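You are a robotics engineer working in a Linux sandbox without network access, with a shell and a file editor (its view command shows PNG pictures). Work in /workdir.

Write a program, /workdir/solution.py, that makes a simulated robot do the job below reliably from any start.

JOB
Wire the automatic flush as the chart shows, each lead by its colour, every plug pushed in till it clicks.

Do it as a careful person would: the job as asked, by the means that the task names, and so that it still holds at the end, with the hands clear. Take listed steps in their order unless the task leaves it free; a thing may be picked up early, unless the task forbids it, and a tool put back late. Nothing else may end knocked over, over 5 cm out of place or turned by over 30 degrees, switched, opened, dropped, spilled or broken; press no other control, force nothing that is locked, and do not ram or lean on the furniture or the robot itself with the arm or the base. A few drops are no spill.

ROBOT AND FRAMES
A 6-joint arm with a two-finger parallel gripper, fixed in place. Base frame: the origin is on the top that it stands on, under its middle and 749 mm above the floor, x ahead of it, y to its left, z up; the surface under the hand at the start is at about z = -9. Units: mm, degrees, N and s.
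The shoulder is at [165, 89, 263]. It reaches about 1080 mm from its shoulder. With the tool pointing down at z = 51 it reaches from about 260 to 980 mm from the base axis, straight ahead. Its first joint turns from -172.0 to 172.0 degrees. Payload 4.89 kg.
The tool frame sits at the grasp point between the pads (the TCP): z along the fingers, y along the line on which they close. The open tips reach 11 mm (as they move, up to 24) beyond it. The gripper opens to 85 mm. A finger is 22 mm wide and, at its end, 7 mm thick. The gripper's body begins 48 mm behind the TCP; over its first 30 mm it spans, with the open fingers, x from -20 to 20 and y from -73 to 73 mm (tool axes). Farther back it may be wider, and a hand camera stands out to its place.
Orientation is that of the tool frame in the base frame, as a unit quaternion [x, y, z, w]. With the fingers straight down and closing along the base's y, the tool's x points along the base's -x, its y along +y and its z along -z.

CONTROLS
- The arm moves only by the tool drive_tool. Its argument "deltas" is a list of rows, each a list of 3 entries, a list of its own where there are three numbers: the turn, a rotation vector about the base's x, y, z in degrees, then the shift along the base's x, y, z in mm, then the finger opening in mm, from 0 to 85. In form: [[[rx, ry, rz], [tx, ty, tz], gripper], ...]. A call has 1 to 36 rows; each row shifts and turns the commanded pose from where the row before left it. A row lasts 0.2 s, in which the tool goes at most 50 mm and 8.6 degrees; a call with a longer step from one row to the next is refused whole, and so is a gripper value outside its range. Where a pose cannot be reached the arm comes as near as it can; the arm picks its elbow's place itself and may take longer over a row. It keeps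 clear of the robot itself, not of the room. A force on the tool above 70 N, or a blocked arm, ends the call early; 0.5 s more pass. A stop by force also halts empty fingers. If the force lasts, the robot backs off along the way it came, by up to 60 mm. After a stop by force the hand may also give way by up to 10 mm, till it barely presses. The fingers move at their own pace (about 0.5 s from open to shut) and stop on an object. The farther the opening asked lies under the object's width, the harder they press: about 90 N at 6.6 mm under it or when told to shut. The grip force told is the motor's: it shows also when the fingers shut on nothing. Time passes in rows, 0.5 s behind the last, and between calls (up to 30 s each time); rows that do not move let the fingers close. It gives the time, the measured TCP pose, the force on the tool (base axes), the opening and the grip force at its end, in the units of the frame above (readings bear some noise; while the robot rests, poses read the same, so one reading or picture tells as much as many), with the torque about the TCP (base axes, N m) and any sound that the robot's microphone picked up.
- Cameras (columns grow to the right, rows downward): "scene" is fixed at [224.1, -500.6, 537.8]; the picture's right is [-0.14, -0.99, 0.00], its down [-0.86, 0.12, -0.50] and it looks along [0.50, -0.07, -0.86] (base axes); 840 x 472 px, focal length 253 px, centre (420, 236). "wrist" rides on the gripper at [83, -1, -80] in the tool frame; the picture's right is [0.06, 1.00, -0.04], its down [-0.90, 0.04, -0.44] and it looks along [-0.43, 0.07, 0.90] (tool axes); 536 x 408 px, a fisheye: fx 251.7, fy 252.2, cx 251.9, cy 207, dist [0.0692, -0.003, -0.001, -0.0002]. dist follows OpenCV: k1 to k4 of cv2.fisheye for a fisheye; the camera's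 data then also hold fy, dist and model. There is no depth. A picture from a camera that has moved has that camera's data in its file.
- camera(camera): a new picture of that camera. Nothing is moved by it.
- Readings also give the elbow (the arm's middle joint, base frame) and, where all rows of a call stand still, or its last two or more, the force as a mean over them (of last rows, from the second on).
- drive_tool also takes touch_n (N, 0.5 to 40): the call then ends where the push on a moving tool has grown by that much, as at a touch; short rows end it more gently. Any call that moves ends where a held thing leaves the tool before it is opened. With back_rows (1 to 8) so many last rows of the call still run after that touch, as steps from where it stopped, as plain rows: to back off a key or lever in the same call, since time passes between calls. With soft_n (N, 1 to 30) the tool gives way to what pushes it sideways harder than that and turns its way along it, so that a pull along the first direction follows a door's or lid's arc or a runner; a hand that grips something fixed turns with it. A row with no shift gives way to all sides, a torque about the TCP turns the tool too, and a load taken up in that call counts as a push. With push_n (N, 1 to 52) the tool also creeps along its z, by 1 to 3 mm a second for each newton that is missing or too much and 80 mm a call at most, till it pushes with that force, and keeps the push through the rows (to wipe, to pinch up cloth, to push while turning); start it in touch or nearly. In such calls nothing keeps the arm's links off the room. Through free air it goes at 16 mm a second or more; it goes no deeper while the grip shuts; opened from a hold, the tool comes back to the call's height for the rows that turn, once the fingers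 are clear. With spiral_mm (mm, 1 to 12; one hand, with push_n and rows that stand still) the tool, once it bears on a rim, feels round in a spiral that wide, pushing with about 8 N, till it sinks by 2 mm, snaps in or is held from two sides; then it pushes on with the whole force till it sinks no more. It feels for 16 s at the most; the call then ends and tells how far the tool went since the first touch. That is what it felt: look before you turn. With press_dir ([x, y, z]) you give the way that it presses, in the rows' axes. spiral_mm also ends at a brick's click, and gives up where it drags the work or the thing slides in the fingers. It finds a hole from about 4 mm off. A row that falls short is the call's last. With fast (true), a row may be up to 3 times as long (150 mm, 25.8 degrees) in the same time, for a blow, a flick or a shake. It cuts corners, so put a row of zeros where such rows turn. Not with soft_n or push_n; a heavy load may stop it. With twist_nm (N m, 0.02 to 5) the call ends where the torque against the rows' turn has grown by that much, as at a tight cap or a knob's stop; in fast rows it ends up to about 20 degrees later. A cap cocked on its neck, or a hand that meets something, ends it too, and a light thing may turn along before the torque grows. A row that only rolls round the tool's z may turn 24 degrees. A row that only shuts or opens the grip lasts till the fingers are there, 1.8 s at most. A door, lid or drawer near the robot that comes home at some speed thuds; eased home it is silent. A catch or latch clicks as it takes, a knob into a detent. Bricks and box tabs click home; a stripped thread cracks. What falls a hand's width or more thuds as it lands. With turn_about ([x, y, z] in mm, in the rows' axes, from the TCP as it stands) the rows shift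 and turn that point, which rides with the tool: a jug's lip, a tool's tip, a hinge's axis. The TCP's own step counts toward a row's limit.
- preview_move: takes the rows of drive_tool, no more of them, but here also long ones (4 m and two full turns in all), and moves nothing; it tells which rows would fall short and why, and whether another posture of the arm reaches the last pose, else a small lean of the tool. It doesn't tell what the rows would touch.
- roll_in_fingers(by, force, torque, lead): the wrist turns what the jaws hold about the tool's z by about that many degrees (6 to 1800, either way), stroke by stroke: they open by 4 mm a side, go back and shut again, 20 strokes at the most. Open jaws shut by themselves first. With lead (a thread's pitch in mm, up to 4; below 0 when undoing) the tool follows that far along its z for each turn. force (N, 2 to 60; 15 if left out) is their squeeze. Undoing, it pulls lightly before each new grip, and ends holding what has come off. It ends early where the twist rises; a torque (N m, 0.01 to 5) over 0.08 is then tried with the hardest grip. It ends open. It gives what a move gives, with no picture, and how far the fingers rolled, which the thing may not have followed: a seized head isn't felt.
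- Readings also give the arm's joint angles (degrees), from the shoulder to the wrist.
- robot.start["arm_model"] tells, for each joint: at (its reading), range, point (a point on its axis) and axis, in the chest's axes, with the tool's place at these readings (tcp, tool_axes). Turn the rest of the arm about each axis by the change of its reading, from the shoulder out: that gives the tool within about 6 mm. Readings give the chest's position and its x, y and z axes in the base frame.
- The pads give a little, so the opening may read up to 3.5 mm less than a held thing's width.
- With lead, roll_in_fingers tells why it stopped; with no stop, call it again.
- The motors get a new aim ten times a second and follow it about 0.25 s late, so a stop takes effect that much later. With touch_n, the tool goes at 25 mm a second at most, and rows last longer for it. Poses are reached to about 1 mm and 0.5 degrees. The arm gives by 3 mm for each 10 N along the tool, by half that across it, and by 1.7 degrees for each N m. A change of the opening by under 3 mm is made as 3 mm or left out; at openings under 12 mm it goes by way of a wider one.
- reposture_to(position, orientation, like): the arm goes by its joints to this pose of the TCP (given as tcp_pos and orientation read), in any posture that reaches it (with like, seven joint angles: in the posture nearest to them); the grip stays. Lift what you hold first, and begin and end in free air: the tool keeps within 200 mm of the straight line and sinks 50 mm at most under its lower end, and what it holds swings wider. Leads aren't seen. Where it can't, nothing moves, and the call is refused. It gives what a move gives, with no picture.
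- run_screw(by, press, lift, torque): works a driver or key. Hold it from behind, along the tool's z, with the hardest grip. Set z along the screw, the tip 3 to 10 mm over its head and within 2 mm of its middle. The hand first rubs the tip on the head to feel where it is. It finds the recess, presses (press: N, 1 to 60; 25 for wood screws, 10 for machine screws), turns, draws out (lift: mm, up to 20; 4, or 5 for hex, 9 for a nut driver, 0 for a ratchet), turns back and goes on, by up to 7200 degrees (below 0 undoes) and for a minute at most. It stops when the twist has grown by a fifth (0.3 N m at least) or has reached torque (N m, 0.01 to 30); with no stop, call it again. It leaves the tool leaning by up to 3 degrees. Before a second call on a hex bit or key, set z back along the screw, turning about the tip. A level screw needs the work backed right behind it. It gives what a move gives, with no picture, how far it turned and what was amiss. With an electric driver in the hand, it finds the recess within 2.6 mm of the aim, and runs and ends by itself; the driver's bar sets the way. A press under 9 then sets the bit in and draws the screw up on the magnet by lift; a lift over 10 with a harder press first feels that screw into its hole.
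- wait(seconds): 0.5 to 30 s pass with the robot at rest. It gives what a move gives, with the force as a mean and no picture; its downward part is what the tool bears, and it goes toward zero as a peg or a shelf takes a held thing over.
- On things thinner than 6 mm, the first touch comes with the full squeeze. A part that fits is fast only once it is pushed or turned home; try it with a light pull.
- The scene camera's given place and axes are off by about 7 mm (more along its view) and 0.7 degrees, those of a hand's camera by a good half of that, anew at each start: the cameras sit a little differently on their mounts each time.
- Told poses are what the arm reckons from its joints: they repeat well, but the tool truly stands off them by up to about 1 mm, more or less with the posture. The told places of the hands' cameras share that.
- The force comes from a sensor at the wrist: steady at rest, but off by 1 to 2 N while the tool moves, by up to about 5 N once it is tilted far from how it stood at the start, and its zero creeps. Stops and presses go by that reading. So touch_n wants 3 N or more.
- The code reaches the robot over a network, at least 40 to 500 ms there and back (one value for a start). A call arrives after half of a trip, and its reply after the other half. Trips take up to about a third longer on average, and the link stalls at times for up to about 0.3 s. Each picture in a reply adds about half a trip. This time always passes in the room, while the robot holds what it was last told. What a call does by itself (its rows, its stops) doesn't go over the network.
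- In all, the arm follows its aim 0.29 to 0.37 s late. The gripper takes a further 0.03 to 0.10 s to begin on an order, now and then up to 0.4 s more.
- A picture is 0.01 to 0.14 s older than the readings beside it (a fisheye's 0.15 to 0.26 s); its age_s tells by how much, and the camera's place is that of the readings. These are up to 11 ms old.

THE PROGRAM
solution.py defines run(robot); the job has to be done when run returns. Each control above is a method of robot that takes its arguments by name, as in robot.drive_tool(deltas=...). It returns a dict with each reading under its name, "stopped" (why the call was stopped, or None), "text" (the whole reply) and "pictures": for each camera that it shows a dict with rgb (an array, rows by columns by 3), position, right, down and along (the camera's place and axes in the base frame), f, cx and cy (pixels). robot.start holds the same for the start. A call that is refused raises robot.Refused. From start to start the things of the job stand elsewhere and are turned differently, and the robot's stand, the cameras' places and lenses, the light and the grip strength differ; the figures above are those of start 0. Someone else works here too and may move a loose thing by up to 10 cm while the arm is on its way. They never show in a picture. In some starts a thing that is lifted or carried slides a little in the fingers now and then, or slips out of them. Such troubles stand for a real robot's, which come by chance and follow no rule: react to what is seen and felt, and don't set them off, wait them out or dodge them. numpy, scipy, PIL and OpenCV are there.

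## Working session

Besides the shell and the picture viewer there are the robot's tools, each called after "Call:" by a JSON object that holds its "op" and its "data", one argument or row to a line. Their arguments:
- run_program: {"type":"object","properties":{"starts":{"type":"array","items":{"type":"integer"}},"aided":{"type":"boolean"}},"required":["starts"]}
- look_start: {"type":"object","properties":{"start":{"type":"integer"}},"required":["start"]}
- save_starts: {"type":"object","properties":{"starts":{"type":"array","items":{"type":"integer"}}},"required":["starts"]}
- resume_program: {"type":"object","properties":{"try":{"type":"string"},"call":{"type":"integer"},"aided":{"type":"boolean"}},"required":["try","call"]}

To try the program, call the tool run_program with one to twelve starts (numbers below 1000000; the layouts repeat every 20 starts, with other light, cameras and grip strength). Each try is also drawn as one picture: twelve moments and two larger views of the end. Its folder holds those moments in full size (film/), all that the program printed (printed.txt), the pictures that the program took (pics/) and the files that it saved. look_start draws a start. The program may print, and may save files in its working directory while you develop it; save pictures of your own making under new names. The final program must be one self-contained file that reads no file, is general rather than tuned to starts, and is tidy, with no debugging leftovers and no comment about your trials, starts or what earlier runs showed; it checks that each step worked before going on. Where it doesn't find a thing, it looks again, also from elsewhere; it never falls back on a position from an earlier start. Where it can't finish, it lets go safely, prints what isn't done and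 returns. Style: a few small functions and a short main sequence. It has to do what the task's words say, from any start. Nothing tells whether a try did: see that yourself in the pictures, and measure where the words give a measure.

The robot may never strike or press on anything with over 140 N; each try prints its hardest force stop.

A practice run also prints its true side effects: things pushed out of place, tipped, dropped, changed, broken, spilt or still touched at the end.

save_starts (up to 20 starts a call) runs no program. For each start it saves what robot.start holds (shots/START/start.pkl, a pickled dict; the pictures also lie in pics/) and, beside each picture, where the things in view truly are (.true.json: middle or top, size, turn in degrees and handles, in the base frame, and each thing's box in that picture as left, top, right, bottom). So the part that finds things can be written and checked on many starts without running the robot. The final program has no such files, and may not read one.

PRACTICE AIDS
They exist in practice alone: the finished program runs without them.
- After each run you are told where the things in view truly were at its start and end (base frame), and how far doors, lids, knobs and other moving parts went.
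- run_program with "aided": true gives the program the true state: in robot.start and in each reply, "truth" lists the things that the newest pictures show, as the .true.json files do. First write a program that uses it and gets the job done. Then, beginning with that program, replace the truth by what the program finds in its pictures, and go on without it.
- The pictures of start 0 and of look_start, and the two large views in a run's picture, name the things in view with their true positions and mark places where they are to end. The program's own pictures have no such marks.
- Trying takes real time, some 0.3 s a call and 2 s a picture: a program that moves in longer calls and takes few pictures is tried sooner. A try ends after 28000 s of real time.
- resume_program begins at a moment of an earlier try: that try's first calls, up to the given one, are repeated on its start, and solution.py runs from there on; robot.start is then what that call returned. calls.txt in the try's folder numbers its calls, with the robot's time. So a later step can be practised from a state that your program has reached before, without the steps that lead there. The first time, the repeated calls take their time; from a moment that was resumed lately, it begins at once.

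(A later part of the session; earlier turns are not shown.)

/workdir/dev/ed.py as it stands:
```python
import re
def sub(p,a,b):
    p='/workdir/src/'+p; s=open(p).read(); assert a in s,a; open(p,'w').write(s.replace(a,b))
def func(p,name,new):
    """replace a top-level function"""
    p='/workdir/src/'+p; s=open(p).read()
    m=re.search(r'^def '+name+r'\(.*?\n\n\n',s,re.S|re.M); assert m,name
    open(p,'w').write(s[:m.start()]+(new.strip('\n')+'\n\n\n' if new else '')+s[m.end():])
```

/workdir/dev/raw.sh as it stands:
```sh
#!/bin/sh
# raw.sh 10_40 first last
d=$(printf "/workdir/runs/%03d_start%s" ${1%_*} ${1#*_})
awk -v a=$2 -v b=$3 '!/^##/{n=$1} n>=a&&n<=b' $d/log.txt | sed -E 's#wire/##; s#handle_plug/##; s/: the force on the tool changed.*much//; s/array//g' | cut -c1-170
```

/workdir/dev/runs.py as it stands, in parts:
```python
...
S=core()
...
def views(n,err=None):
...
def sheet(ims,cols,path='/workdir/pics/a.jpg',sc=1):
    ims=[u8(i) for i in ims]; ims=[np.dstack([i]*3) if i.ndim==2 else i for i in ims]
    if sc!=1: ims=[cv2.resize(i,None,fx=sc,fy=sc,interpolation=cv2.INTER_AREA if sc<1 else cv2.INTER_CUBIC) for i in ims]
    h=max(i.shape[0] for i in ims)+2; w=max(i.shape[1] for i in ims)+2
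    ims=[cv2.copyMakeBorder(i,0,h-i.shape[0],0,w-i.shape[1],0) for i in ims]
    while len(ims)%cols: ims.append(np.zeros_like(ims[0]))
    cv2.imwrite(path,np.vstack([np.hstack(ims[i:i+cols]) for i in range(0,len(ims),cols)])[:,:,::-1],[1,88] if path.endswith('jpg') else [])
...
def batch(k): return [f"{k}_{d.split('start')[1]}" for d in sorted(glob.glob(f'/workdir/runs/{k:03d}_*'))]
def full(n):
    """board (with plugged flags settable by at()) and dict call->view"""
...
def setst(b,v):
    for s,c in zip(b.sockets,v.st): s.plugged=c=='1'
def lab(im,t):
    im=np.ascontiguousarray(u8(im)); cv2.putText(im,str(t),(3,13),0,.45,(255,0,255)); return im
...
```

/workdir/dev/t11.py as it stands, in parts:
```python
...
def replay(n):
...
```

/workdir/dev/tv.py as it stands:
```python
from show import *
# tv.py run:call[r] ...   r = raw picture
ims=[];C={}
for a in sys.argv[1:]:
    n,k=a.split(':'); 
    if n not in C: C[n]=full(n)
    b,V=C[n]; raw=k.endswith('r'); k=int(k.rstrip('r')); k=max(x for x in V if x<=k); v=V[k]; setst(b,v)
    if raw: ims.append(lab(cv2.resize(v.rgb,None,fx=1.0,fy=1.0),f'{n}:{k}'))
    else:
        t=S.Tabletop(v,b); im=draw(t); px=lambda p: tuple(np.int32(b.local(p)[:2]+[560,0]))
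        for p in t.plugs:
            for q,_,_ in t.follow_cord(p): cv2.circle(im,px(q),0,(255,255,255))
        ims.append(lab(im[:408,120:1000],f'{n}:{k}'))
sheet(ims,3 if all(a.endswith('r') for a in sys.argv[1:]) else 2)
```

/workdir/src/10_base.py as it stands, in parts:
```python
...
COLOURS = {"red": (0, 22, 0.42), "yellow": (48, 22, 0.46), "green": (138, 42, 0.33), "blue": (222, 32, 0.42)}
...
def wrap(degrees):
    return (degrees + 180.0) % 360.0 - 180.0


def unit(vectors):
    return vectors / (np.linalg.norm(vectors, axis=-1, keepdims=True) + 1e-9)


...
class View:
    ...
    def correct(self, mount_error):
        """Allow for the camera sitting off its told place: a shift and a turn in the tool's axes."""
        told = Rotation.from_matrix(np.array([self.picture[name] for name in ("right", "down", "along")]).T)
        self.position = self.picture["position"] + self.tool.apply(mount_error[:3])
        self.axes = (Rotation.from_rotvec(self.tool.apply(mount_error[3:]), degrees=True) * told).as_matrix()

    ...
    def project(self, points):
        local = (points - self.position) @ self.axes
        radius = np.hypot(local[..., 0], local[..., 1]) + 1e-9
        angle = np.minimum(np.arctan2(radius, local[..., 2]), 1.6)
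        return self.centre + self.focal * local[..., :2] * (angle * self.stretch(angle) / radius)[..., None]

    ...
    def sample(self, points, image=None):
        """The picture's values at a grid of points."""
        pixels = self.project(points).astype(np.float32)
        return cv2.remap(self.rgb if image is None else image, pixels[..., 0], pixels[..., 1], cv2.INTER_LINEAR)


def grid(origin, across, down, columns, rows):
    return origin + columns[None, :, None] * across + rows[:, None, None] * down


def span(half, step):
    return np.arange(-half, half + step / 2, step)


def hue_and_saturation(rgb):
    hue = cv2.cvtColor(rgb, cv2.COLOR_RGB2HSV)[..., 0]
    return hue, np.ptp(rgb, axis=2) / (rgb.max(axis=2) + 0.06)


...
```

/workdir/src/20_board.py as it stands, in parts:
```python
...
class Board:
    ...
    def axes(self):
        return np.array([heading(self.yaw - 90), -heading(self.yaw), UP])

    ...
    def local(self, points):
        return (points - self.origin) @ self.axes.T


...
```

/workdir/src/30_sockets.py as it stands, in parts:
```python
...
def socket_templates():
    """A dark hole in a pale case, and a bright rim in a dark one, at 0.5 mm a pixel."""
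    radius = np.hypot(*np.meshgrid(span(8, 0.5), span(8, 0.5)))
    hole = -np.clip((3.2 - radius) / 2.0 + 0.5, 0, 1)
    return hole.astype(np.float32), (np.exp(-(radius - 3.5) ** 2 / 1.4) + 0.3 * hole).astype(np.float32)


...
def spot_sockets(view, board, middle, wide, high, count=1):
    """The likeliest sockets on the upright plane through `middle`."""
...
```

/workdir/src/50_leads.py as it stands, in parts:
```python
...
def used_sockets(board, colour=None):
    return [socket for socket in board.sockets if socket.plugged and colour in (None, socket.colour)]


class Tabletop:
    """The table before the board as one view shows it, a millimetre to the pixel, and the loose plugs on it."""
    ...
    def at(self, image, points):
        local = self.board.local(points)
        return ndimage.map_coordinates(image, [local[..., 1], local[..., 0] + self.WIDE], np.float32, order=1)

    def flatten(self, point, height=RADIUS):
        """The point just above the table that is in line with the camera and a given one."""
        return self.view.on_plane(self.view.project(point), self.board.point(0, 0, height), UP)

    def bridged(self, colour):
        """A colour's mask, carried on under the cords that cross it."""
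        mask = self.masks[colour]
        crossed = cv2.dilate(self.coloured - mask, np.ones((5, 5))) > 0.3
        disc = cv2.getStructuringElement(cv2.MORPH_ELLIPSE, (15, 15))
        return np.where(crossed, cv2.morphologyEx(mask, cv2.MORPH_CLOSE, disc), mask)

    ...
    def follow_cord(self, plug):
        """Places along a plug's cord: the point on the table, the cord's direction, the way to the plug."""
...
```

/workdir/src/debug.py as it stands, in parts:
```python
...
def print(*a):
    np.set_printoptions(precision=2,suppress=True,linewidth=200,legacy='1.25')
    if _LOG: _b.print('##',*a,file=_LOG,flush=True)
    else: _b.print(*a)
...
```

```bash
cd /workdir/dev; cat > t20.py <<'EOF'
from runs import *
ims=[]
for n in('24_111','24_100','24_103'):
  b,V=full(n)
  for k,i in((11,3),(14,3),(17,3),(11,6),(14,1),(17,1),(17,6),(20,6),(23,2),(23,3),(26,2),(32,5),(38,4)):
    v=V[k]
    pts=S.grid(b.sockets[i].position,b.axes[0],-S.UP,S.span(16,.5),S.span(16,.5))
    rgb=v.sample(pts); grey = cv2.GaussianBlur(np.sqrt(rgb.mean(axis=2)), (0, 0), 0.8)
    sc=[cv2.matchTemplate(grey, shape, cv2.TM_CCOEFF_NORMED).max() for shape in S.socket_templates()]
    d=b.local(v.position)-b.local(b.sockets[i].position)
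    im=lab(cv2.resize(rgb,None,fx=2,fy=2),f'{k},{i} {max(sc):.2f}'); cv2.putText(im,f'{d[1]/np.linalg.norm(d):.2f} {np.linalg.norm(d):.0f}',(3,125),0,.45,(255,0,255)); ims.append(im)
sheet(ims,13)
EOF
python t20.py
```

```text
(no output)
```

View /workdir/pics/a.jpg

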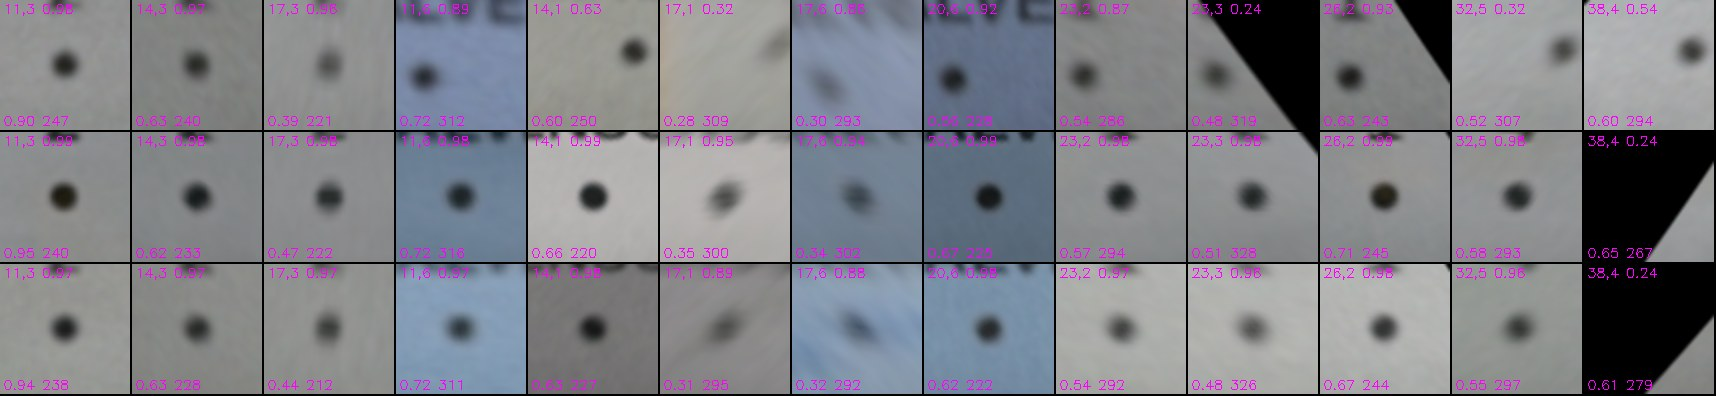

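```bash
cd /workdir/dev; python - <<'EOF'
from ed import *
f='30_sockets.py'
func(f,'triangulate','''def sightings(views, board, sockets, radius, field):
    """Where each view shows each socket within `field` degrees of its axis and `radius` of where it is expected."""
    return [(view, index, view.project(point)) for view in views for index, socket in enumerate(sockets)
            if np.linalg.norm(socket - view.position) < 330
            and unit(socket - view.position) @ view.axes[:, 2] > np.cos(np.radians(field))
            for point in spot_sockets(view, board, socket, radius, radius)]


def triangulate(arm, board, views, sockets):
    """Fit the sockets and the camera's mounting to all views; None unless they agree and form a row."""
    def misfit(values):
        for view in views:
            view.correct(values[:6])
        places = values[6:].reshape(-1, 3)
        return np.concatenate([view.project(places[index]) - pixel for view, index, pixel in seen]
                              + [values[:3] / 30, values[3:6], (values[6:] - np.ravel(sockets)) / 1000])

    for radius, field in ((14, 36), (8, 36), (14, 55), (4, 60)):
        seen = sightings(views, board, sockets, radius, field)
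        fit = least_squares(misfit, np.r_[arm.mount_error, np.ravel(sockets)], loss="soft_l1", f_scale=0.5)
        errors = np.linalg.norm(misfit(fit.x)[:2 * len(seen)].reshape(-1, 2), axis=1)
        sockets = fit.x[6:].reshape(-1, 3)
        print('mount', radius, fit.x[:3], errors.max().round(1))  # dbg
    support = np.bincount([index for _, index, _ in seen], errors < 1.5, len(sockets))
    doubt = np.median(errors) * np.sqrt(np.linalg.inv(fit.jac.T @ fit.jac).diagonal()[:3].max())
    print('mount', fit.x[:6], 'rms', np.sqrt(np.mean(errors ** 2)).round(2), support, doubt.round(2))  # dbg
    if support.min() < 2 or doubt > 0.8 or np.linalg.svd(sockets - sockets.mean(axis=0))[1][1] > 4:
        return None
    arm.mount_error = fit.x[:6]
    return sockets
''')
EOF
cat > t19.py <<'EOF'
import t11
from t11 import *
import io,contextlib,time
from multiprocessing import Pool
def one(a):
    n,inj=a
    def vv(n):
        V=views(n)
        for v in V: v.picture['position']=v.picture['position']-v.tool.apply(inj)
        return V
    t11.views=vv
    o=io.StringIO(); t=time.process_time()
    with contextlib.redirect_stdout(o):
        try: replay(n)
        except IndexError: print('RETRY')
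    return n+f' {inj} '+o.getvalue().strip().replace('\n',' ').replace('mount','|').replace('. ','').replace('  ',' ')+f' {time.process_time()-t:.1f}s'
inj=eval(sys.argv[1])
with Pool(2) as p:
    for l in p.map(one,[(n,i) for a in sys.argv[2:] for n in (batch(int(a)) if '_' not in a else [a]) for i in inj]): print(l)
EOF
python t19.py '[(0,0,0)]' 23 24
```

```text
23_61 (0, 0, 0) | 14 [-1.7  5.69 0.25] 0.3 | 8 [-1.7  5.71 0.29] 0.3 | 14 [-1.54 5.08 -0.03] 0.4 | 4 [-1.44 5.08 -0.01] 0.4 | [-1.44 5.08 -0.01 -0.05 0.03 -0.38] rms 0.2 [36654663.] 0.22 2.4s
23_62 (0, 0, 0) | 14 [2.03 4.99 2.02] 0.2 | 8 [2.01 5.01 2.07] 0.2 | 14 [2.83 5.11 0.71] 0.3 | 4 [2.76 4.96 0.52] 1.0 | [ 2.76 4.96 0.52 0.31 -0.05 -0.41] rms 0.29 [36645663.] 0.19 2.2s
23_64 (0, 0, 0) | 14 [ 0.19 -3.24 -0.08] 0.4 | 8 [ 0.14 -3.24 0 ] 0.4 | 14 [ 0.11 -2.82 -0.31] 0.5 | 4 [ 0.18 -2.84 -0.25] 0.5 | [ 0.18 -2.84 -0.25 -0.02 -0.03 -0.12] rms 0.22 [36545663.] 0.2 1.9s
23_65 (0, 0, 0) | 14 [-1.36 -1.11 3.93] 0.2 | 8 [-1.32 -1.11 3.85] 0.2 | 14 [-1.14 -1.23 3.84] 0.3 | 4 [-1.3 -1.16 3.76] 0.3 | [-1.3 -1.16 3.76 -0.35 0.25 0.09] rms 0.15 [36544463.] 0.14 2.4s
23_68 (0, 0, 0) | 14 [ 1.76 0.85 -3.63] 0.2 | 8 [ 1.62 0.83 -3.33] 0.2 | 14 [ 2.27 1.45 -5.73] 0.3 | 4 [ 2.28 1.45 -5.73] 0.3 | [ 2.28 1.45 -5.73 -0.11 0.01 0.42] rms 0.14 [36644663.] 0.17 2.0s
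23_72 (0, 0, 0) | 14 [-3.48 3.33 3.88] 0.5 | 8 [-3.51 3.36 3.91] 0.5 | 14 [-3.32 3.38 3.37] 0.6 | 4 [-3.23 3.31 3.34] 0.6 | [-3.23 3.31 3.34 -0.09 0.07 -0.17] rms 0.26 [36444563.] 0.27 2.4s
23_74 (0, 0, 0) | 14 [-4.49 2.46 3.23] 0.3 | 8 [-4.41 2.47 3.05] 0.3 | 14 [-4.65 2.29 2.67] 0.6 | 4 [-4.64 2.37 2.63] 0.6 | [-4.64 2.37 2.63 0  0.41 -0.43] rms 0.21 [36544563.] 0.17 2.1s
23_76 (0, 0, 0) | 14 [-2.29 1.25 4.01] 0.3 | 8 [-2.25 1.2  3.87] 0.3 | 14 [-2.29 1.51 3.86] 0.4 | 4 [-2.28 1.56 3.81] 0.4 | [-2.28 1.56 3.81 0.2  0.37 0.27] rms 0.17 [36544663.] 0.21 2.1s
23_77 (0, 0, 0) | 14 [ 1.77 1.46 -5.58] 0.2 | 8 [ 1.69 1.43 -5.28] 0.2 | 14 [ 1.66 1.73 -4.22] 0.2 | 4 [ 1.66 1.72 -4.23] 0.2 | [ 1.66 1.72 -4.23 0.19 -0.34 -0.34] rms 0.14 [36645663.] 0.16 2.5s
23_78 (0, 0, 0) | 14 [-2.68 1.45 0.05] 0.2 | 8 [-2.68 1.49 0.05] 0.2 | 14 [-3  1.66 0.6 ] 0.3 | 4 [-2.97 1.67 0.59] 0.3 | [-2.97 1.67 0.59 -0.12 -0.15 0.32] rms 0.14 [36644463.] 0.19 2.0s
23_79 (0, 0, 0) | 14 [ 4.62 2.2 -6.55] 0.3 | 8 [ 4.7  2.24 -6.66] 0.3 | 14 [ 5.3  3.02 -7.63] 4.4 | 4 [ 5.27 2.69 -7.76] 0.3 | [ 5.27 2.69 -7.76 -0.01 -0.22 0.14] rms 0.14 [36544563.] 0.11 1.7s
24_100 (0, 0, 0) | 14 [ 7.57 3.14 -5.98] 0.4 | 8 [ 7.54 3.1 -5.96] 0.4 | 14 [ 8.82 3.18 -7.88] 0.5 | 4 [ 8.82 3.17 -7.88] 0.5 | [ 8.82 3.17 -7.88 0.13 -0.09 -0.17] rms 0.17 [36655663.] 0.15 2.6s
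24_103 (0, 0, 0) | 14 [-0.29 -3.4 -3.65] 0.3 | 8 [-0.3 -3.37 -3.63] 0.3 | 14 [-0.49 -3.45 -3.43] 0.3 | 4 [-0.37 -3.22 -3.4 ] 0.4 | [-0.37 -3.22 -3.4 -0.11 -0.29 -0.21] rms 0.17 [36654663.] 0.18 2.5s
24_106 (0, 0, 0) | 14 [-1.47 3 -4.97] 0.3 | 8 [-1.54 2.98 -4.74] 0.3 | 14 [ 0.03 4.18 -8.09] 0.4 | 4 [ 0.04 4.25 -8.04] 0.4 | [ 0.04 4.25 -8.04 0.15 -0.36 0.29] rms 0.21 [36645663.] 0.25 2.3s
24_107 (0, 0, 0) | 14 [ 1.12 0.5 -2.05] 0.2 | 8 [ 1.13 0.48 -1.97] 0.2 | 14 [ 1.7  0.53 -2.62] 0.4 | 4 [ 1.83 0.61 -2.65] 0.4 | [ 1.83 0.61 -2.65 -0.11 -0.36 -0.29] rms 0.17 [36644663.] 0.18 2.1s
24_109 (0, 0, 0) | 14 [0.5 6.16 0.22] 0.2 | 8 [0.51 6.22 0.22] 0.2 | 14 [ 0.99 6.08 -0.94] 0.3 | 4 [ 1.06 6.14 -0.9 ] 0.4 | [ 1.06 6.14 -0.9 -0.14 -0.26 -0.12] rms 0.16 [36544663.] 0.2 2.6s
24_110 (0, 0, 0) | 14 [ 3.97 0.43 -1.87] 0.3 | 8 [ 3.94 0.41 -1.8 ] 0.3 | 14 [ 3.46 0.4 -0.36] 0.6 | 4 [ 3.46 0.4 -0.35] 0.6 | [ 3.46 0.4 -0.35 -0.06 -0.46 -0.31] rms 0.22 [36644563.] 0.19 2.0s
24_111 (0, 0, 0) | 14 [ 2.04 -3.33 -8.47] 0.3 | 8 [ 1.9 -3.31 -8.12] 0.3 | 14 [ 3.45 -3.29 -11.38] 0.3 | 4 [ 3.6  -3.28 -11.34] 0.3 | [ 3.6  -3.28 -11.34  0.29 -0.27 -0.36] rms 0.18 [25645663.] 0.22 2.9s
24_113 (0, 0, 0) | 14 [ 2.76 -2.73 -1.22] 0.2 | 8 [ 2.87 -2.73 -1.42] 0.3 | 14 [ 2.42 -1.59 -0.8 ] 0.3 | 4 [ 2.27 -1.48 -0.93] 0.8 | [ 2.27 -1.48 -0.93 0.65 0.3  0.29] rms 0.2 [36644563.] 0.18 2.3s
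24_115 (0, 0, 0) | 14 [-1.16 -3.1  0.85] 0.3 | 8 [-1.2 -3.12 1.01] 0.3 | 14 [-2.11 -3.4  3.11] 0.3 | 4 [-2.15 -3.41 3.09] 0.3 | [-2.15 -3.41 3.09 -0.59 -0.27 0.05] rms 0.18 [36544563.] 0.24 2.1s
24_119 (0, 0, 0) | 14 [-1.14 2.12 2.97] 0.5 | 8 [-1.23 2.08 3.07] 0.5 | 14 [-2.72 2.69 5.46] 0.8 | 4 [-2.75 2.67 5.48] 0.8 | [-2.75 2.67 5.48 -0.01 0.26 -0.08] rms 0.32 [36644563.] 0.3 2.2s
```

```bash
cd /workdir/dev; python -c "
from ed import *
sub('30_sockets.py','((14, 36), (8, 36), (14, 55), (4, 60))','((14, 36), (14, 55), (4, 60))')
sub('30_sockets.py','doubt > 0.8','doubt > 0.7')"
python t19.py '[(5,3,-7),(-5,-5,8)]' 24 23_74 23_79 23_72 | sed -E 's/\| 14[^|]*\| 4[^|]*//' | cut -c1-200
```

```text
24_100 (5, 3, -7) | 14 [ 11.96  6.06 -11.98] 0.4 | [ 13.82  6.17 -14.88  0.13 -0.09 -0.17] rms 0.17 [36655663.] 0.15 2.3s
24_100 (-5, -5, 8) | 14 [ 3.37 -1.8  0.62] 0.4 | [ 3.82 -1.82 0.12 0.13 -0.09 -0.17] rms 0.17 [36655663.] 0.15 1.8s
24_103 (5, 3, -7) | 14 [ 4.2 -0.42 -9.67] 0.3 | [ 4.63 -0.22 -10.4  -0.11 -0.29 -0.21] rms 0.17 [36654663.] 0.18 2.4s
24_103 (-5, -5, 8) | 14 [-4.58 -8.36 2.86] 0.3 | [-5.37 -8.2  4.59 -0.11 -0.29 -0.21] rms 0.17 [36654663.] 0.18 2.6s
24_106 (5, 3, -7) | 14 [ 3.1  5.94 -10.89] 0.3 | [ 5.03  7.25 -15.04  0.15 -0.36  0.29] rms 0.21 [36645663.] 0.25 2.2s
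24_106 (-5, -5, 8) | 14 [-6.1 -1.96 1.99] 0.3 | [-4.94 -0.74 -0.03 0.15 -0.37 0.29] rms 0.2 [36645663.] 0.25 1.9s
24_107 (5, 3, -7) | 14 [ 5.54 3.47 -7.91] 0.2 | [ 6.83 3.61 -9.64 -0.11 -0.36 -0.29] rms 0.17 [36644663.] 0.18 2.1s
24_107 (-5, -5, 8) | 14 [-3.13 -4.49 4.61] 0.3 | [-3.16 -4.37 5.35 -0.11 -0.36 -0.29] rms 0.17 [36644663.] 0.18 2.0s
24_109 (5, 3, -7) | 14 [ 5.3  9.16 -6.17] 0.3 | [ 6.05 9.13 -7.89 -0.14 -0.26 -0.12] rms 0.16 [36544663.] 0.2 2.8s
24_109 (-5, -5, 8) | 14 [-4.25 1.21 7.89] 0.2 | [-3.94 1.14 7.1 -0.14 -0.27 -0.12] rms 0.16 [36544663.] 0.19 2.5s
24_110 (5, 3, -7) | 14 [ 8.49 3.38 -7.95] 0.4 | [ 8.46 3.39 -7.35 -0.06 -0.46 -0.31] rms 0.22 [36644563.] 0.19 2.2s
24_110 (-5, -5, 8) | 14 [-0.41 -4.5  4.9 ] 0.3 | [-1.53 -4.6  7.64 -0.06 -0.47 -0.31] rms 0.22 [36644563.] 0.19 1.9s
24_111 (5, 3, -7) | 14 [ 6.49 -0.3 -14.24] 0.3 | [ 8.59 -0.29 -18.34  0.29 -0.27 -0.36] rms 0.18 [25645663.] 0.22 2.8s
24_111 (-5, -5, 8) | 14 [-2.35 -8.33 -1.77] 0.3 | [-1.39 -8.27 -3.34 0.29 -0.27 -0.36] rms 0.18 [25645663.] 0.22 2.6s
24_113 (5, 3, -7) | 14 [ 7.51 0.27 -7.61] 0.2 | [ 7.26 1.51 -7.93 0.65 0.3  0.29] rms 0.2 [36644563.] 0.18 2.3s
24_113 (-5, -5, 8) | 14 [-2.96 -7  9.62] 0.4 | [-2.72 -6.47 7.07 0.65 0.3  0.29] rms 0.21 [36644563.] 0.18 2.2s
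24_115 (5, 3, -7) | 14 [ 3.44 -0.14 -5.1 ] 0.3 | [ 2.85 -0.42 -3.91 -0.6 -0.26 0.05] rms 0.18 [36544563.] 0.23 1.9s
24_115 (-5, -5, 8) | 14 [-5.74 -8.1  7.73] 0.2 | [-7.11 -8.41 11.09 -0.6 -0.28 0.05] rms 0.18 [36544563.] 0.25 2.1s
24_119 (5, 3, -7) | 14 [ 3.26 5.03 -2.9 ] 0.5 | [ 2.25 5.66 -1.51 -0.01 0.26 -0.08] rms 0.32 [36644563.] 0.3 1.9s
24_119 (-5, -5, 8) | 14 [-5.56 -2.8  9.68] 0.5 | [-7.74 -2.33 13.48 -0  0.26 -0.08] rms 0.32 [36644563.] 0.3 1.9s
23_74 (5, 3, -7) | 14 [ 0.18 5.48 -3.05] 0.3 | [ 0.36 5.36 -4.36 -0  0.41 -0.43] rms 0.21 [36544563.] 0.15 1.8s
23_74 (-5, -5, 8) | 14 [-9.3 -2.54 10.79] 0.3 | [-9.63 -2.63 10.63 0  0.41 -0.43] rms 0.21 [36544563.] 0.16 2.1s
23_79 (5, 3, -7) | 14 [ 9.2  5.19 -12.69] 0.3 | [ 10.28  5.71 -14.75 -0  -0.23  0.14] rms 0.13 [36544563.] 0.11 1.6s
23_79 (-5, -5, 8) | 14 [ 0.25 -2.69 0.34] 0.3 | [ 0.3 -2.29 0.24 -0 -0.23 0.14] rms 0.14 [36544563.] 0.11 1.2s
23_72 (5, 3, -7) | 14 [ 1.07 6.29 -2.15] 0.5 | [ 1.77 6.34 -3.68 -0.08 0.07 -0.17] rms 0.27 [36444563.] 0.27 2.0s
23_72 (-5, -5, 8) | 14 [-8.16 -1.6 11.2 ] 0.5 | [-8.25 -1.66 11.33 -0.08 0.07 -0.17] rms 0.26 [36444563.] 0.27 2.1s
```

```bash
cd /workdir/dev; ./raw.sh 24_103 311 323 | cut -c1-140; ./raw.sh 24_103 333 338 | cut -c1-140;  ./raw.sh 24_103 413 417 | cut -c1-140; python tv.py 24_103:292r 24_103:311r 24_103:329r 24_103:53r 24_103:129r 24_103:157r; cat show.py; python -c "
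from runs import *
b,V=full('24_103'); print(b.origin,b.yaw,b.scale)"
```

```text
311 PIC 47 choose_grasp/close_up/look_from/look
## near ('green', ([37.1 ,  7.54]), -84.72794312070641, 118)
## plug green ((0, 0.0), False, 155, 'e', 155) to 7
312 take/move 601.6 [266.3, -471.8, 143.8] q7 -69.3 F [-0.6, -0.6, -0.4] T  g 0 w 16.3  
313 take/move 602.6 [266.2, -471.9, 92.8] q7 -68.5 F [0.5, 0.3, -0.4] T  g 0 w 16.3  
314 take/move 605.2 [266.9, -471.2, 43.3] q7 -69.2 F [-0.2, -0.2, 0.1] T  g 0 w 16.3  
315 take/move 607.7 [266.7, -471.5, 23.7] q7 -69.2 F [-0.3, 0.2, -0.3] T  g 0 w 16.3  
316 take/grip/shift 608.8 [266.9, -471.4, 23.7] q7 -69.0 F [-0.1, -0.62, -0.45] T  g 40 w 3.2  
317 lay_down/move 611.8 [266.6, -471.1, 83.1] q7 -69.0 F [-1.1, -0.5, -0.6] T  g 40 w 3.2  
318 lay_down/move 613.5 [258.0, -481.8, 82.5] q7 -70.2 F [2.3, -0.2, -2.2] T  g 40 w 3.2 stopped in row 1 a 
319 lay_down/move 616.6 [258.9, -482.6, 36.6] q7 -70.3 F [2.1, 0.3, 0.8] T  g 40 w 3.2 stopped in row 2 a 
320 let_go/grip/shift 617.6 [257.7, -482.1, 36.4] q7 -69.9 F [0.52, -0.02, -0.37] T  g 0 w 22.1  
321 let_go/shift 620.4 [257.5, -482.8, 86.2] q7 -70.0 F [0.0, 0.2, -0.9] T  g 0 w 22.1  
322 let_go/grip/shift 621.7 [257.5, -482.7, 86.1] q7 -70.0 F [-0.05, 0.2, -0.96] T  g 0 w 70.1  
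323 let_go/shift 630.8 [257.3, -482.1, 298.4] q7 -70.0 F [-0.3, -0.8, -1.1] T  g 0 w 70.1  
## RESULT green False 11111010 630.8
333 take/move 644.3 [240.8, -474.0, 23.2] q7 -67.4 F [-0.6, -0.5, -0.2] T  g 0 w 16.8  
334 take/grip/shift 645.4 [240.8, -473.9, 23.2] q7 -67.4 F [-0.58, -0.35, -0.02] T  g 40 w 3.2  
335 lay_down/move 648.0 [240.8, -474.0, 63.2] q7 -67.4 F [-0.3, 0.2, -0.7] T  g 40 w 3.2 stopped in row 2 a 
336 lay_down/move 649.8 [240.7, -474.2, 34.9] q7 -67.4 F [-0.6, -0.3, -0.7] T  g 40 w 3.2  
337 lay_down/move 651.5 [241.0, -474.0, 24.0] q7 -67.4 F [0.2, 0.4, -0.6] T  g 40 w 3.2  
338 let_go/grip/shift 652.5 [241.0, -474.0, 24.0] q7 -67.4 F [0.04, 0.35, -0.74] T  g 0 w 22.1  
413 take/grip/shift 783.6 [268.1, -481.5, 23.3] q7 -70.1 F [-0.15, 0.32, -0.77] T  g 40 w 3.2  
414 lay_down/move 786.7 [268.7, -480.6, 82.4] q7 -70.1 F [2.4, 0.7, -3.0] T  g 39 w 3.2  
415 lay_down/move 788.2 [261.7, -487.9, 82.9] q7 -71.2 F [2.4, 1.2, -3.4] T  g 40 w 3.2 stopped in row 1 a 
416 lay_down/move 790.8 [260.8, -487.8, 35.9] q7 -70.9 F [-0.9, -0.1, -1.0] T  g 40 w 3.2  
417 lay_down/move 792.4 [260.9, -488.1, 23.7] q7 -70.9 F [0.1, 0.9, 0.4] T  g 40 w 3.2  
from runs import *
def draw(top):
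    im=u8(top.rgb).copy()
    for p in top.plugs:
        k=top.board.scale; d=S.heading(p.yaw)*k; e=S.heading(p.yaw+90)*k
        P=np.array([p.centre+a*d+b*e for a,b in ((-13.4,7),(13.4,7),(13.4,0),(22.4,0),(13.4,0),(13.4,-7),(-13.4,-7))]); L=top.board.local(P)[:,:2]+[top.WIDE,0]
        cv2.polylines(im,[np.int32(L*16)],True,(255,0,255),1,cv2.LINE_AA,4); cv2.putText(im,'%.2f'%p.likeness,tuple(np.int32(L[0]+[5,-8])),0,.35,(0,0,0))
    return im
[ 370.   -543.48   -1.89] -5.7500979681384194 0.9687239886977019
```

View /workdir/pics/a.jpg

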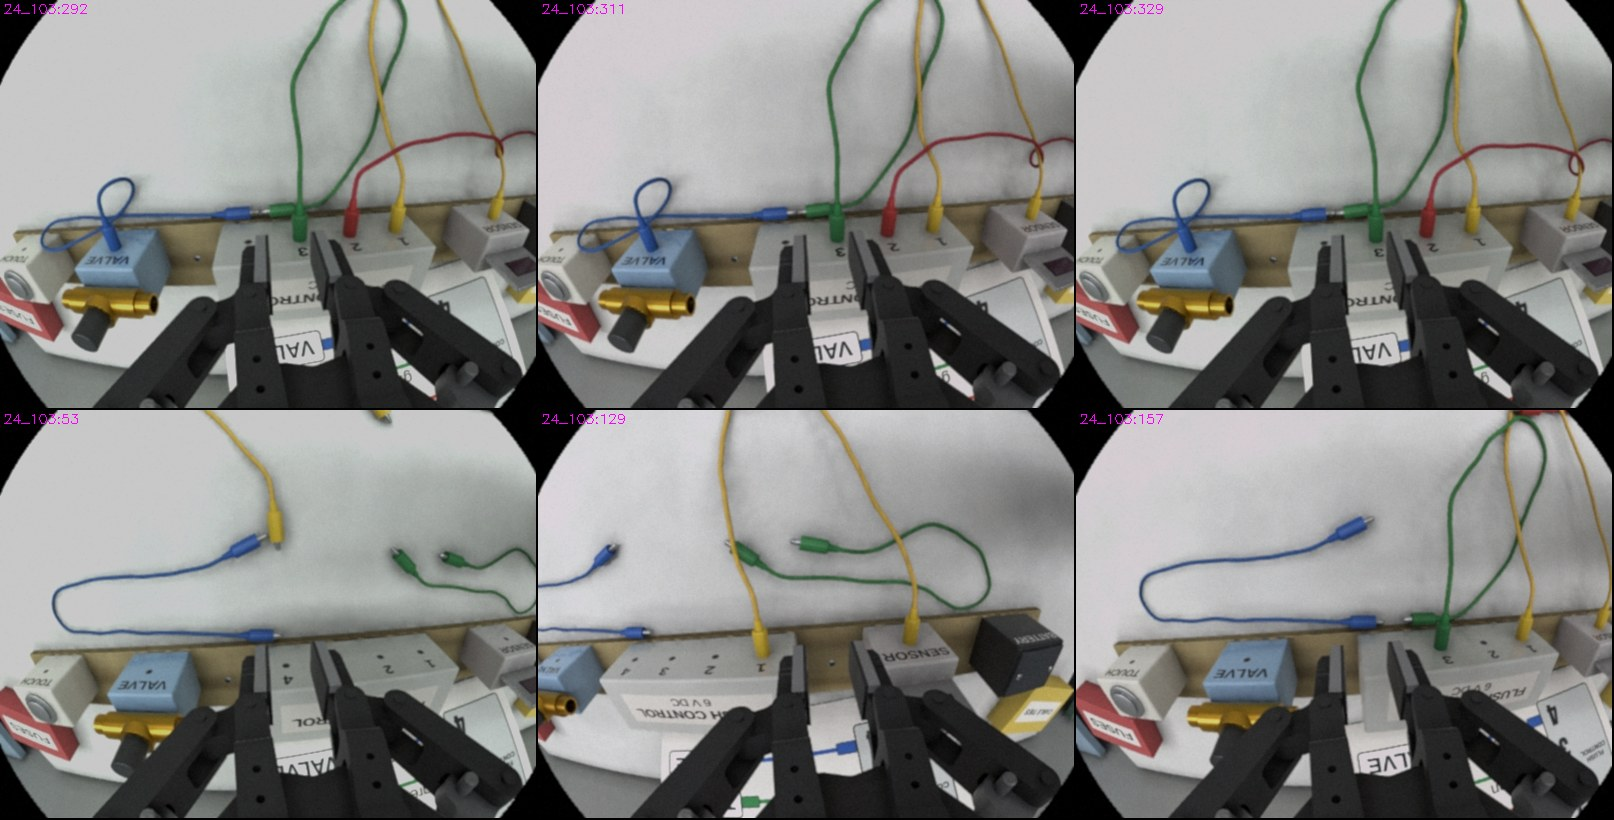

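```bash
cd /workdir/dev; grep -h "out of reach" ../runs/02[34]_*/log.txt | sed -E 's#wire/##; s#handle_plug/##; s/F \[.*w [0-9.]+//' | awk 'NR<=3 || NR%3==0' | cut -c1-290 | head -16; ./raw.sh 24_109 263 273 | cut -c1-120; ./raw.sh 24_109 324 335 | cut -c1-120; python -c "
from runs import *
b,V=full('24_109'); print(b.origin,b.yaw,b.scale)"; python tv.py 24_109:260 24_109:308 24_109:340 24_109:513
```

```text
85 let_go/shift 197.2 [960.3, -15.1, 232.3] q7 127.3 : joint 3 at its end (1 is at the shoulder); short by 10.0 mm and 0.0 degrees)'}
70 let_go/shift 121.4 [83.3, -791.7, 286.3] q7 -168.5 : joint 3 at its end (1 is at the shoulder); short by 13.0 mm and 0.0 degrees)'}
271 lay_down/move 622.2 [104.9, -329.3, 44.9] q7 149.0 : the arm would meet the robot's body; short by 4.0 mm and 0.0 degrees)"}
314 take/move 716.6 [114.8, -284.1, 146.9] q7 -22.6 : the arm would meet the robot's body; short by 2.0 mm and 7.0 degrees)"}
343 choose_grasp/close_up/look_from/move 789.3 [90.1, -369.4, 167.3] q7 -103.8 : the arm would meet the robot's body; short by 42.0 mm and 1.0 degrees)"}
348 take/move 794.1 [90.1, -369.4, 167.2] q7 -103.2 : the arm would meet the robot's body; short by 3.0 mm and 7.0 degrees)"}
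358 choose_grasp/close_up/look_from/move 811.5 [88.6, -368.3, 167.9] q7 -104.1 : the arm would meet the robot's body; short by 41.0 mm and 1.0 degrees)"}
363 take/move 816.4 [88.6, -368.3, 167.9] q7 -103.6 : the arm would meet the robot's body; short by 2.0 mm and 8.0 degrees)"}
450 choose_grasp/close_up/look_from/move 997.9 [88.3, -368.7, 167.4] q7 -104.2 : the arm would meet the robot's body; short by 41.0 mm and 2.0 degrees)"}
455 take/move 1002.3 [88.3, -368.7, 167.4] q7 -104.2 : the arm would meet the robot's body; short by 3.0 mm and 7.0 degrees)"}
465 choose_grasp/close_up/look_from/move 1019.3 [89.1, -367.6, 167.6] q7 -103.7 : the arm would meet the robot's body; short by 41.0 mm and 1.0 degrees)"}
470 take/move 1023.8 [89.1, -367.6, 167.5] q7 -103.2 : the arm would meet the robot's body; short by 2.0 mm and 8.0 degrees)"}
480 choose_grasp/close_up/look_from/move 1040.7 [88.5, -369.4, 166.6] q7 -104.0 : the arm would meet the robot's body; short by 41.0 mm and 1.0 degrees)"}
485 take/move 1045.8 [88.5, -369.5, 166.5] q7 -103.0 : the arm would meet the robot's body; short by 1.0 mm and 8.0 degrees)"}
495 choose_grasp/close_up/look_from/move 1063.0 [89.7, -368.9, 167.6] q7 -104.1 : the arm would meet the robot's body; short by 42.0 mm and 1.0 degrees)"}
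263 PIC 38 choose_grasp/close_up/look_from/look
## near ('yellow', ([-197.39,  216.01]), 106.85155985003667, 126)
## plug yellow ((0, 0.0), False, 0.0, 'e', 13) to 1
264 take/move 606.0 [157.8, -321.7, 146.3] q7 158.2 F [-0.2, 0.0, -0.1] T  g 0 w 22.7  
265 take/move 607.2 [159.7, -322.9, 98.3] q7 158.5 F [-0.6, -0.2, -0.4] T  g 0 w 22.7  
266 take/move 610.0 [158.9, -322.7, 47.7] q7 158.5 F [0.0, 0.6, -0.3] T  g 0 w 22.7  
267 take/move 612.4 [159.0, -322.7, 27.2] q7 159.0 F [-0.4, 0.3, -0.1] T  g 0 w 22.7  
268 take/grip/shift 613.5 [159.0, -322.6, 27.3] q7 159.0 F [-0.39, 0.47, 0.14] T  g 51 w 14.0  
269 lay_down/move 616.8 [158.8, -322.6, 87.9] q7 159.0 F [0.0, -0.4, -0.6] T  g 50 w 14.0  
270 lay_down/move 619.7 [105.1, -329.0, 87.4] q7 149.4 F [-0.1, 0.2, -0.6] T  g 50 w 14.0  
271 lay_down/move 622.2 [104.9, -329.3, 44.9] q7 149.0 F [-0.2, -0.1, -0.7] T  g 51 w 14.0  {'out of reach, approached a
272 lay_down/move 623.2 [105.2, -328.4, 39.8] q7 149.4 F [-0.3, 0.5, -0.4] T  g 51 w 14.0  
273 lay_down/move 625.0 [105.5, -328.8, 28.4] q7 149.4 F [-0.4, 0.1, -0.4] T  g 51 w 14.0  
324 PIC 45 choose_grasp/close_up/look_from/look
## near ('yellow', ([-247.02,  298.74]), 149.60230810604497, 130)
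## plug yellow ((12, 0.0), False, 40, 'e', 40) to 2
325 take/move 742.0 [121.6, -308.7, 144.0] q7 117.6 F [-0.4, 0.3, -0.7] T  g 0 w 17.3  
326 take/move 743.2 [121.3, -307.8, 95.1] q7 117.3 F [-0.3, -0.2, -0.6] T  g 0 w 17.3  
327 take/move 746.0 [121.1, -307.3, 46.0] q7 117.7 F [-0.5, -0.4, -0.6] T  g 0 w 17.3  
328 take/move 748.6 [121.4, -308.5, 25.4] q7 117.8 F [-0.3, -0.2, 0.3] T  g 0 w 17.3  
329 take/grip/shift 749.7 [121.4, -308.5, 25.5] q7 117.3 F [0.22, -0.08, 0.15] T  g 50 w 2.7  
330 lay_down/move 753.0 [120.9, -308.0, 85.6] q7 117.2 F [0.1, -0.3, -1.0] T  g 50 w 2.7  
331 lay_down/move 757.5 [48.1, -365.9, 85.4] q7 106.9 F [0.4, 0.4, -1.0] T  g 51 w 2.7  
332 lay_down/move 760.1 [47.8, -365.7, 37.5] q7 106.9 F [0.1, -0.1, -0.6] T  g 50 w 2.7  
333 lay_down/move 761.9 [47.9, -365.9, 26.3] q7 106.9 F [0.1, 0.0, -0.4] T  g 51 w 2.7  
334 let_go/grip/shift 763.1 [47.8, -366.0, 26.3] q7 106.8 F [0.22, -0.11, -0.44] T  g 0 w 22.7  
335 let_go/shift 765.9 [48.0, -365.6, 76.1] q7 106.8 F [-0.5, -0.2, -0.7] T  g 0 w 22.7  
[ 372.2  -539.36   -1.29] -1.8061800444062186 1.0195456672686083
```

View /workdir/pics/a.jpg

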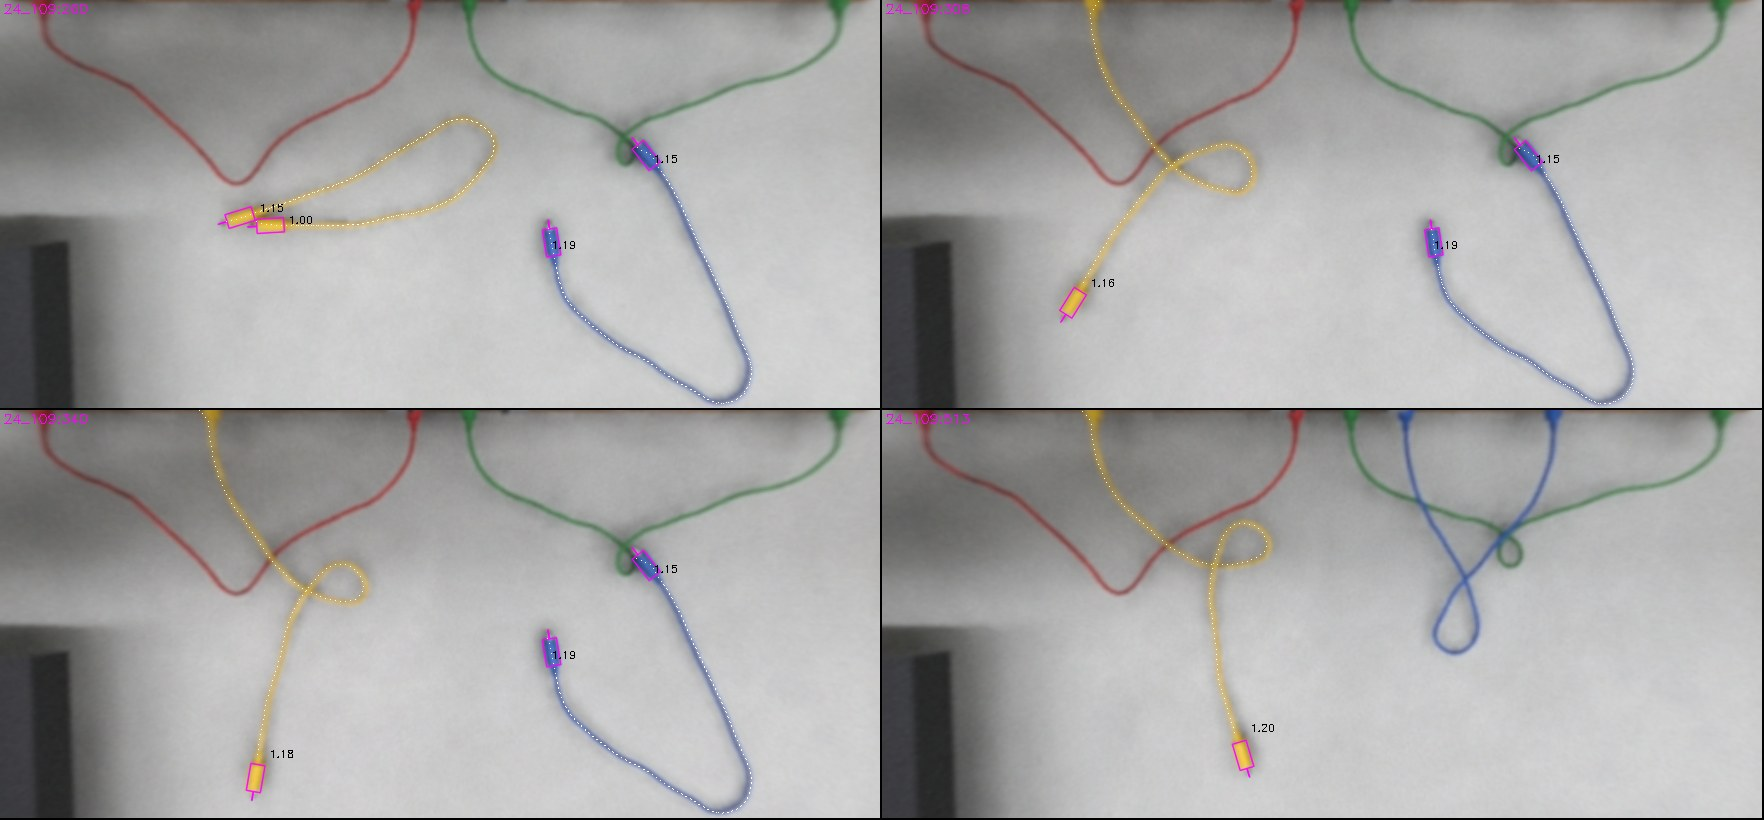

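```bash
cd /workdir/dev; cat > t22.py <<'EOF'
from runs import *
from multiprocessing import Pool
def one(n):
    b,V=full(n); tr=[];fa=[];L=[]
    for v in [v for v in V.values() if 'wire/overview' in v.rec['who']]:
        setst(b,v); t=S.Tabletop(v,b)
        for p in t.plugs:
            T=np.array([q['centre'] for q in v.rec['truth'] or [] if p.colour+' plug' in q['name']]).reshape(-1,3)
            (tr if len(T) and np.linalg.norm(p.centre-T,axis=1).min()<12 else fa).append(round(p.likeness,2))
            for m in t.plugs:
                if m is not p and m.colour==p.colour:
                    c=[(np.linalg.norm((q-m.centre)[:2]),l) for q,_,l in t.follow_cord(p) if l>200]
                    if c and min(c)[0]<4: L.append(min(c)[1])
    return f"{n} true {np.percentile(tr,[0,10,50])} false {sorted(fa)} L {np.median(L)} scale {b.scale:.2f}"
with Pool(2) as p:
    for l in p.map(one,[n for n in batch(23) if n!='23_79']): print(l)
EOF
time python t22.py
```

```text
23_61 true [1.04 1.14 1.26] false [] L 530.0 scale 0.95
23_62 true [1.13 1.21 1.27] false [] L 535.0 scale 1.02
23_64 true [1.07 1.21 1.27] false [] L 535.0 scale 1.06
23_65 true [1.02 1.24 1.26] false [] L 530.0 scale 0.96
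23_68 true [1.18 1.25 1.27] false [] L 540.0 scale 1.06
23_72 true [1.06 1.07 1.19] false [] L 535.0 scale 0.99
23_74 true [0.98 1.16 1.25] false [] L 535.0 scale 1.05
23_76 true [0.96 1.1  1.27] false [] L 535.0 scale 1.01
23_77 true [0.98 1.1  1.2 ] false [] L 530.0 scale 0.97
23_78 true [1.08 1.09 1.21] false [] L 530.0 scale 0.95
real	1m30.547s
user	2m29.924s
sys	0m1.809s
```

```bash
cd /workdir/dev; cat > t23.py <<'EOF'
from runs import *
from multiprocessing import Pool
heading,span=S.heading,S.span
def trace(t,mask,plug,far,thr,turn=33,pen=0.002):
    point, yaw = plug.centre - 20 * heading(plug.yaw), plug.yaw + 180
    ahead=np.arange(3,far); w=np.where(ahead<16,1,.15); w=w/13
    out=[]
    for length in range(25, 700, 5):
        turns = yaw + span(turn, 3.0)
        rays = point + np.array([heading(turn) for turn in turns])[:, None] * ahead[:, None]
        s=t.at(mask, rays)@w
        scores = s - pen * np.abs(turns - yaw) if pen>0 else s*(1+pen*np.abs(turns - yaw))
        if scores.max() < thr: break
        yaw = turns[scores.argmax()]
        point = point + 5 * heading(yaw); out.append(point)
    return np.array(out).reshape(-1,3)
def faint(t,c,g):
    hue,sat=S.hue_and_saturation(cv2.GaussianBlur(t.rgb,(0,0),1.2)); m,sp,full=S.COLOURS[c]
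    return np.clip(1.5*sat/full-g,0,1)*(np.abs(S.wrap(hue-m))<sp)
def one(n):
    b,V=full(n); R=[]
    for v in [v for v in V.values() if 'wire/overview' in v.rec['who']][:16:2]:
        setst(b,v); t=S.Tabletop(v,b); M={}
        for p in t.plugs:
            c=p.colour
            if c not in M: M[c]=[cv2.GaussianBlur(m.astype(np.float32),(0,0),1.5) for m in(t.masks[c],t.bridged(c),faint(t,c,.3))]
            goals=[m.centre for m in t.plugs if m.colour==c and m is not p]+[t.flatten(s.position+35*b.axes[1]) for s in S.used_sockets(b,c)]
            if not goals: continue
            r=[]
            for mi,*a in((0,16,.04),(1,16,.04),(0,32,.01,33,-.004),(1,32,.01,33,-.004),(1,32,.01,33,-.007),(1,24,.01,33,-.005),(2,16,.04),(2,32,.02,33,-.004),(2,24,.02,33,-.006)):
                q=trace(t,M[c][mi],p,*a); d=np.linalg.norm(q[75:]-goals[0],axis=1)
                r.append(len(d)>0 and d.min()<15)
            R.append(r)
    return n,np.array(R)
with Pool(2) as p:
    A=p.map(one,[n for n in batch(23)+batch(24) if n!='23_79'])
for n,R in A: print(n,len(R),R.sum(0))
print(sum(len(R) for n,R in A),sum(R.sum(0) for n,R in A))
EOF
time python t23.py
```

```text
23_61 39 [35 36 37 39 39 39 34 37 37]
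23_62 24 [22 22 24 24 24 24 23 24 24]
23_64 34 [27 28 30 31 32 31 26 30 30]
23_65 30 [27 27 28 28 28 28 27 28 28]
23_68 29 [20 20 28 28 28 28 20 28 28]
23_72 43 [26 28 31 32 33 31 25 32 30]
23_74 34 [21 21 30 30 30 29 22 28 26]
23_76 35 [30 31 33 33 35 35 34 34 35]
23_77 35 [22 22 30 31 32 28 25 32 30]
23_78 25 [14 14 24 24 23 23 15 22 21]
24_100 28 [26 27 28 28 28 28 24 27 27]
24_103 31 [ 6  6 12 12 12 12 19 22 22]
24_106 35 [23 23 30 31 30 30 25 29 28]
24_107 31 [24 24 28 28 28 28 23 28 28]
24_109 43 [35 35 42 42 41 41 37 42 41]
24_110 29 [29 29 29 29 29 29 29 29 29]
24_111 55 [24 26 43 45 46 39 28 49 46]
24_113 39 [31 35 38 38 38 37 26 36 33]
24_115 32 [26 26 31 31 32 32 26 32 32]
24_119 32 [25 25 29 29 31 29 27 29 29]
683 [493 505 605 613 619 601 515 618 604]
real	2m12.776s
user	4m13.778s
sys	0m1.510s
```

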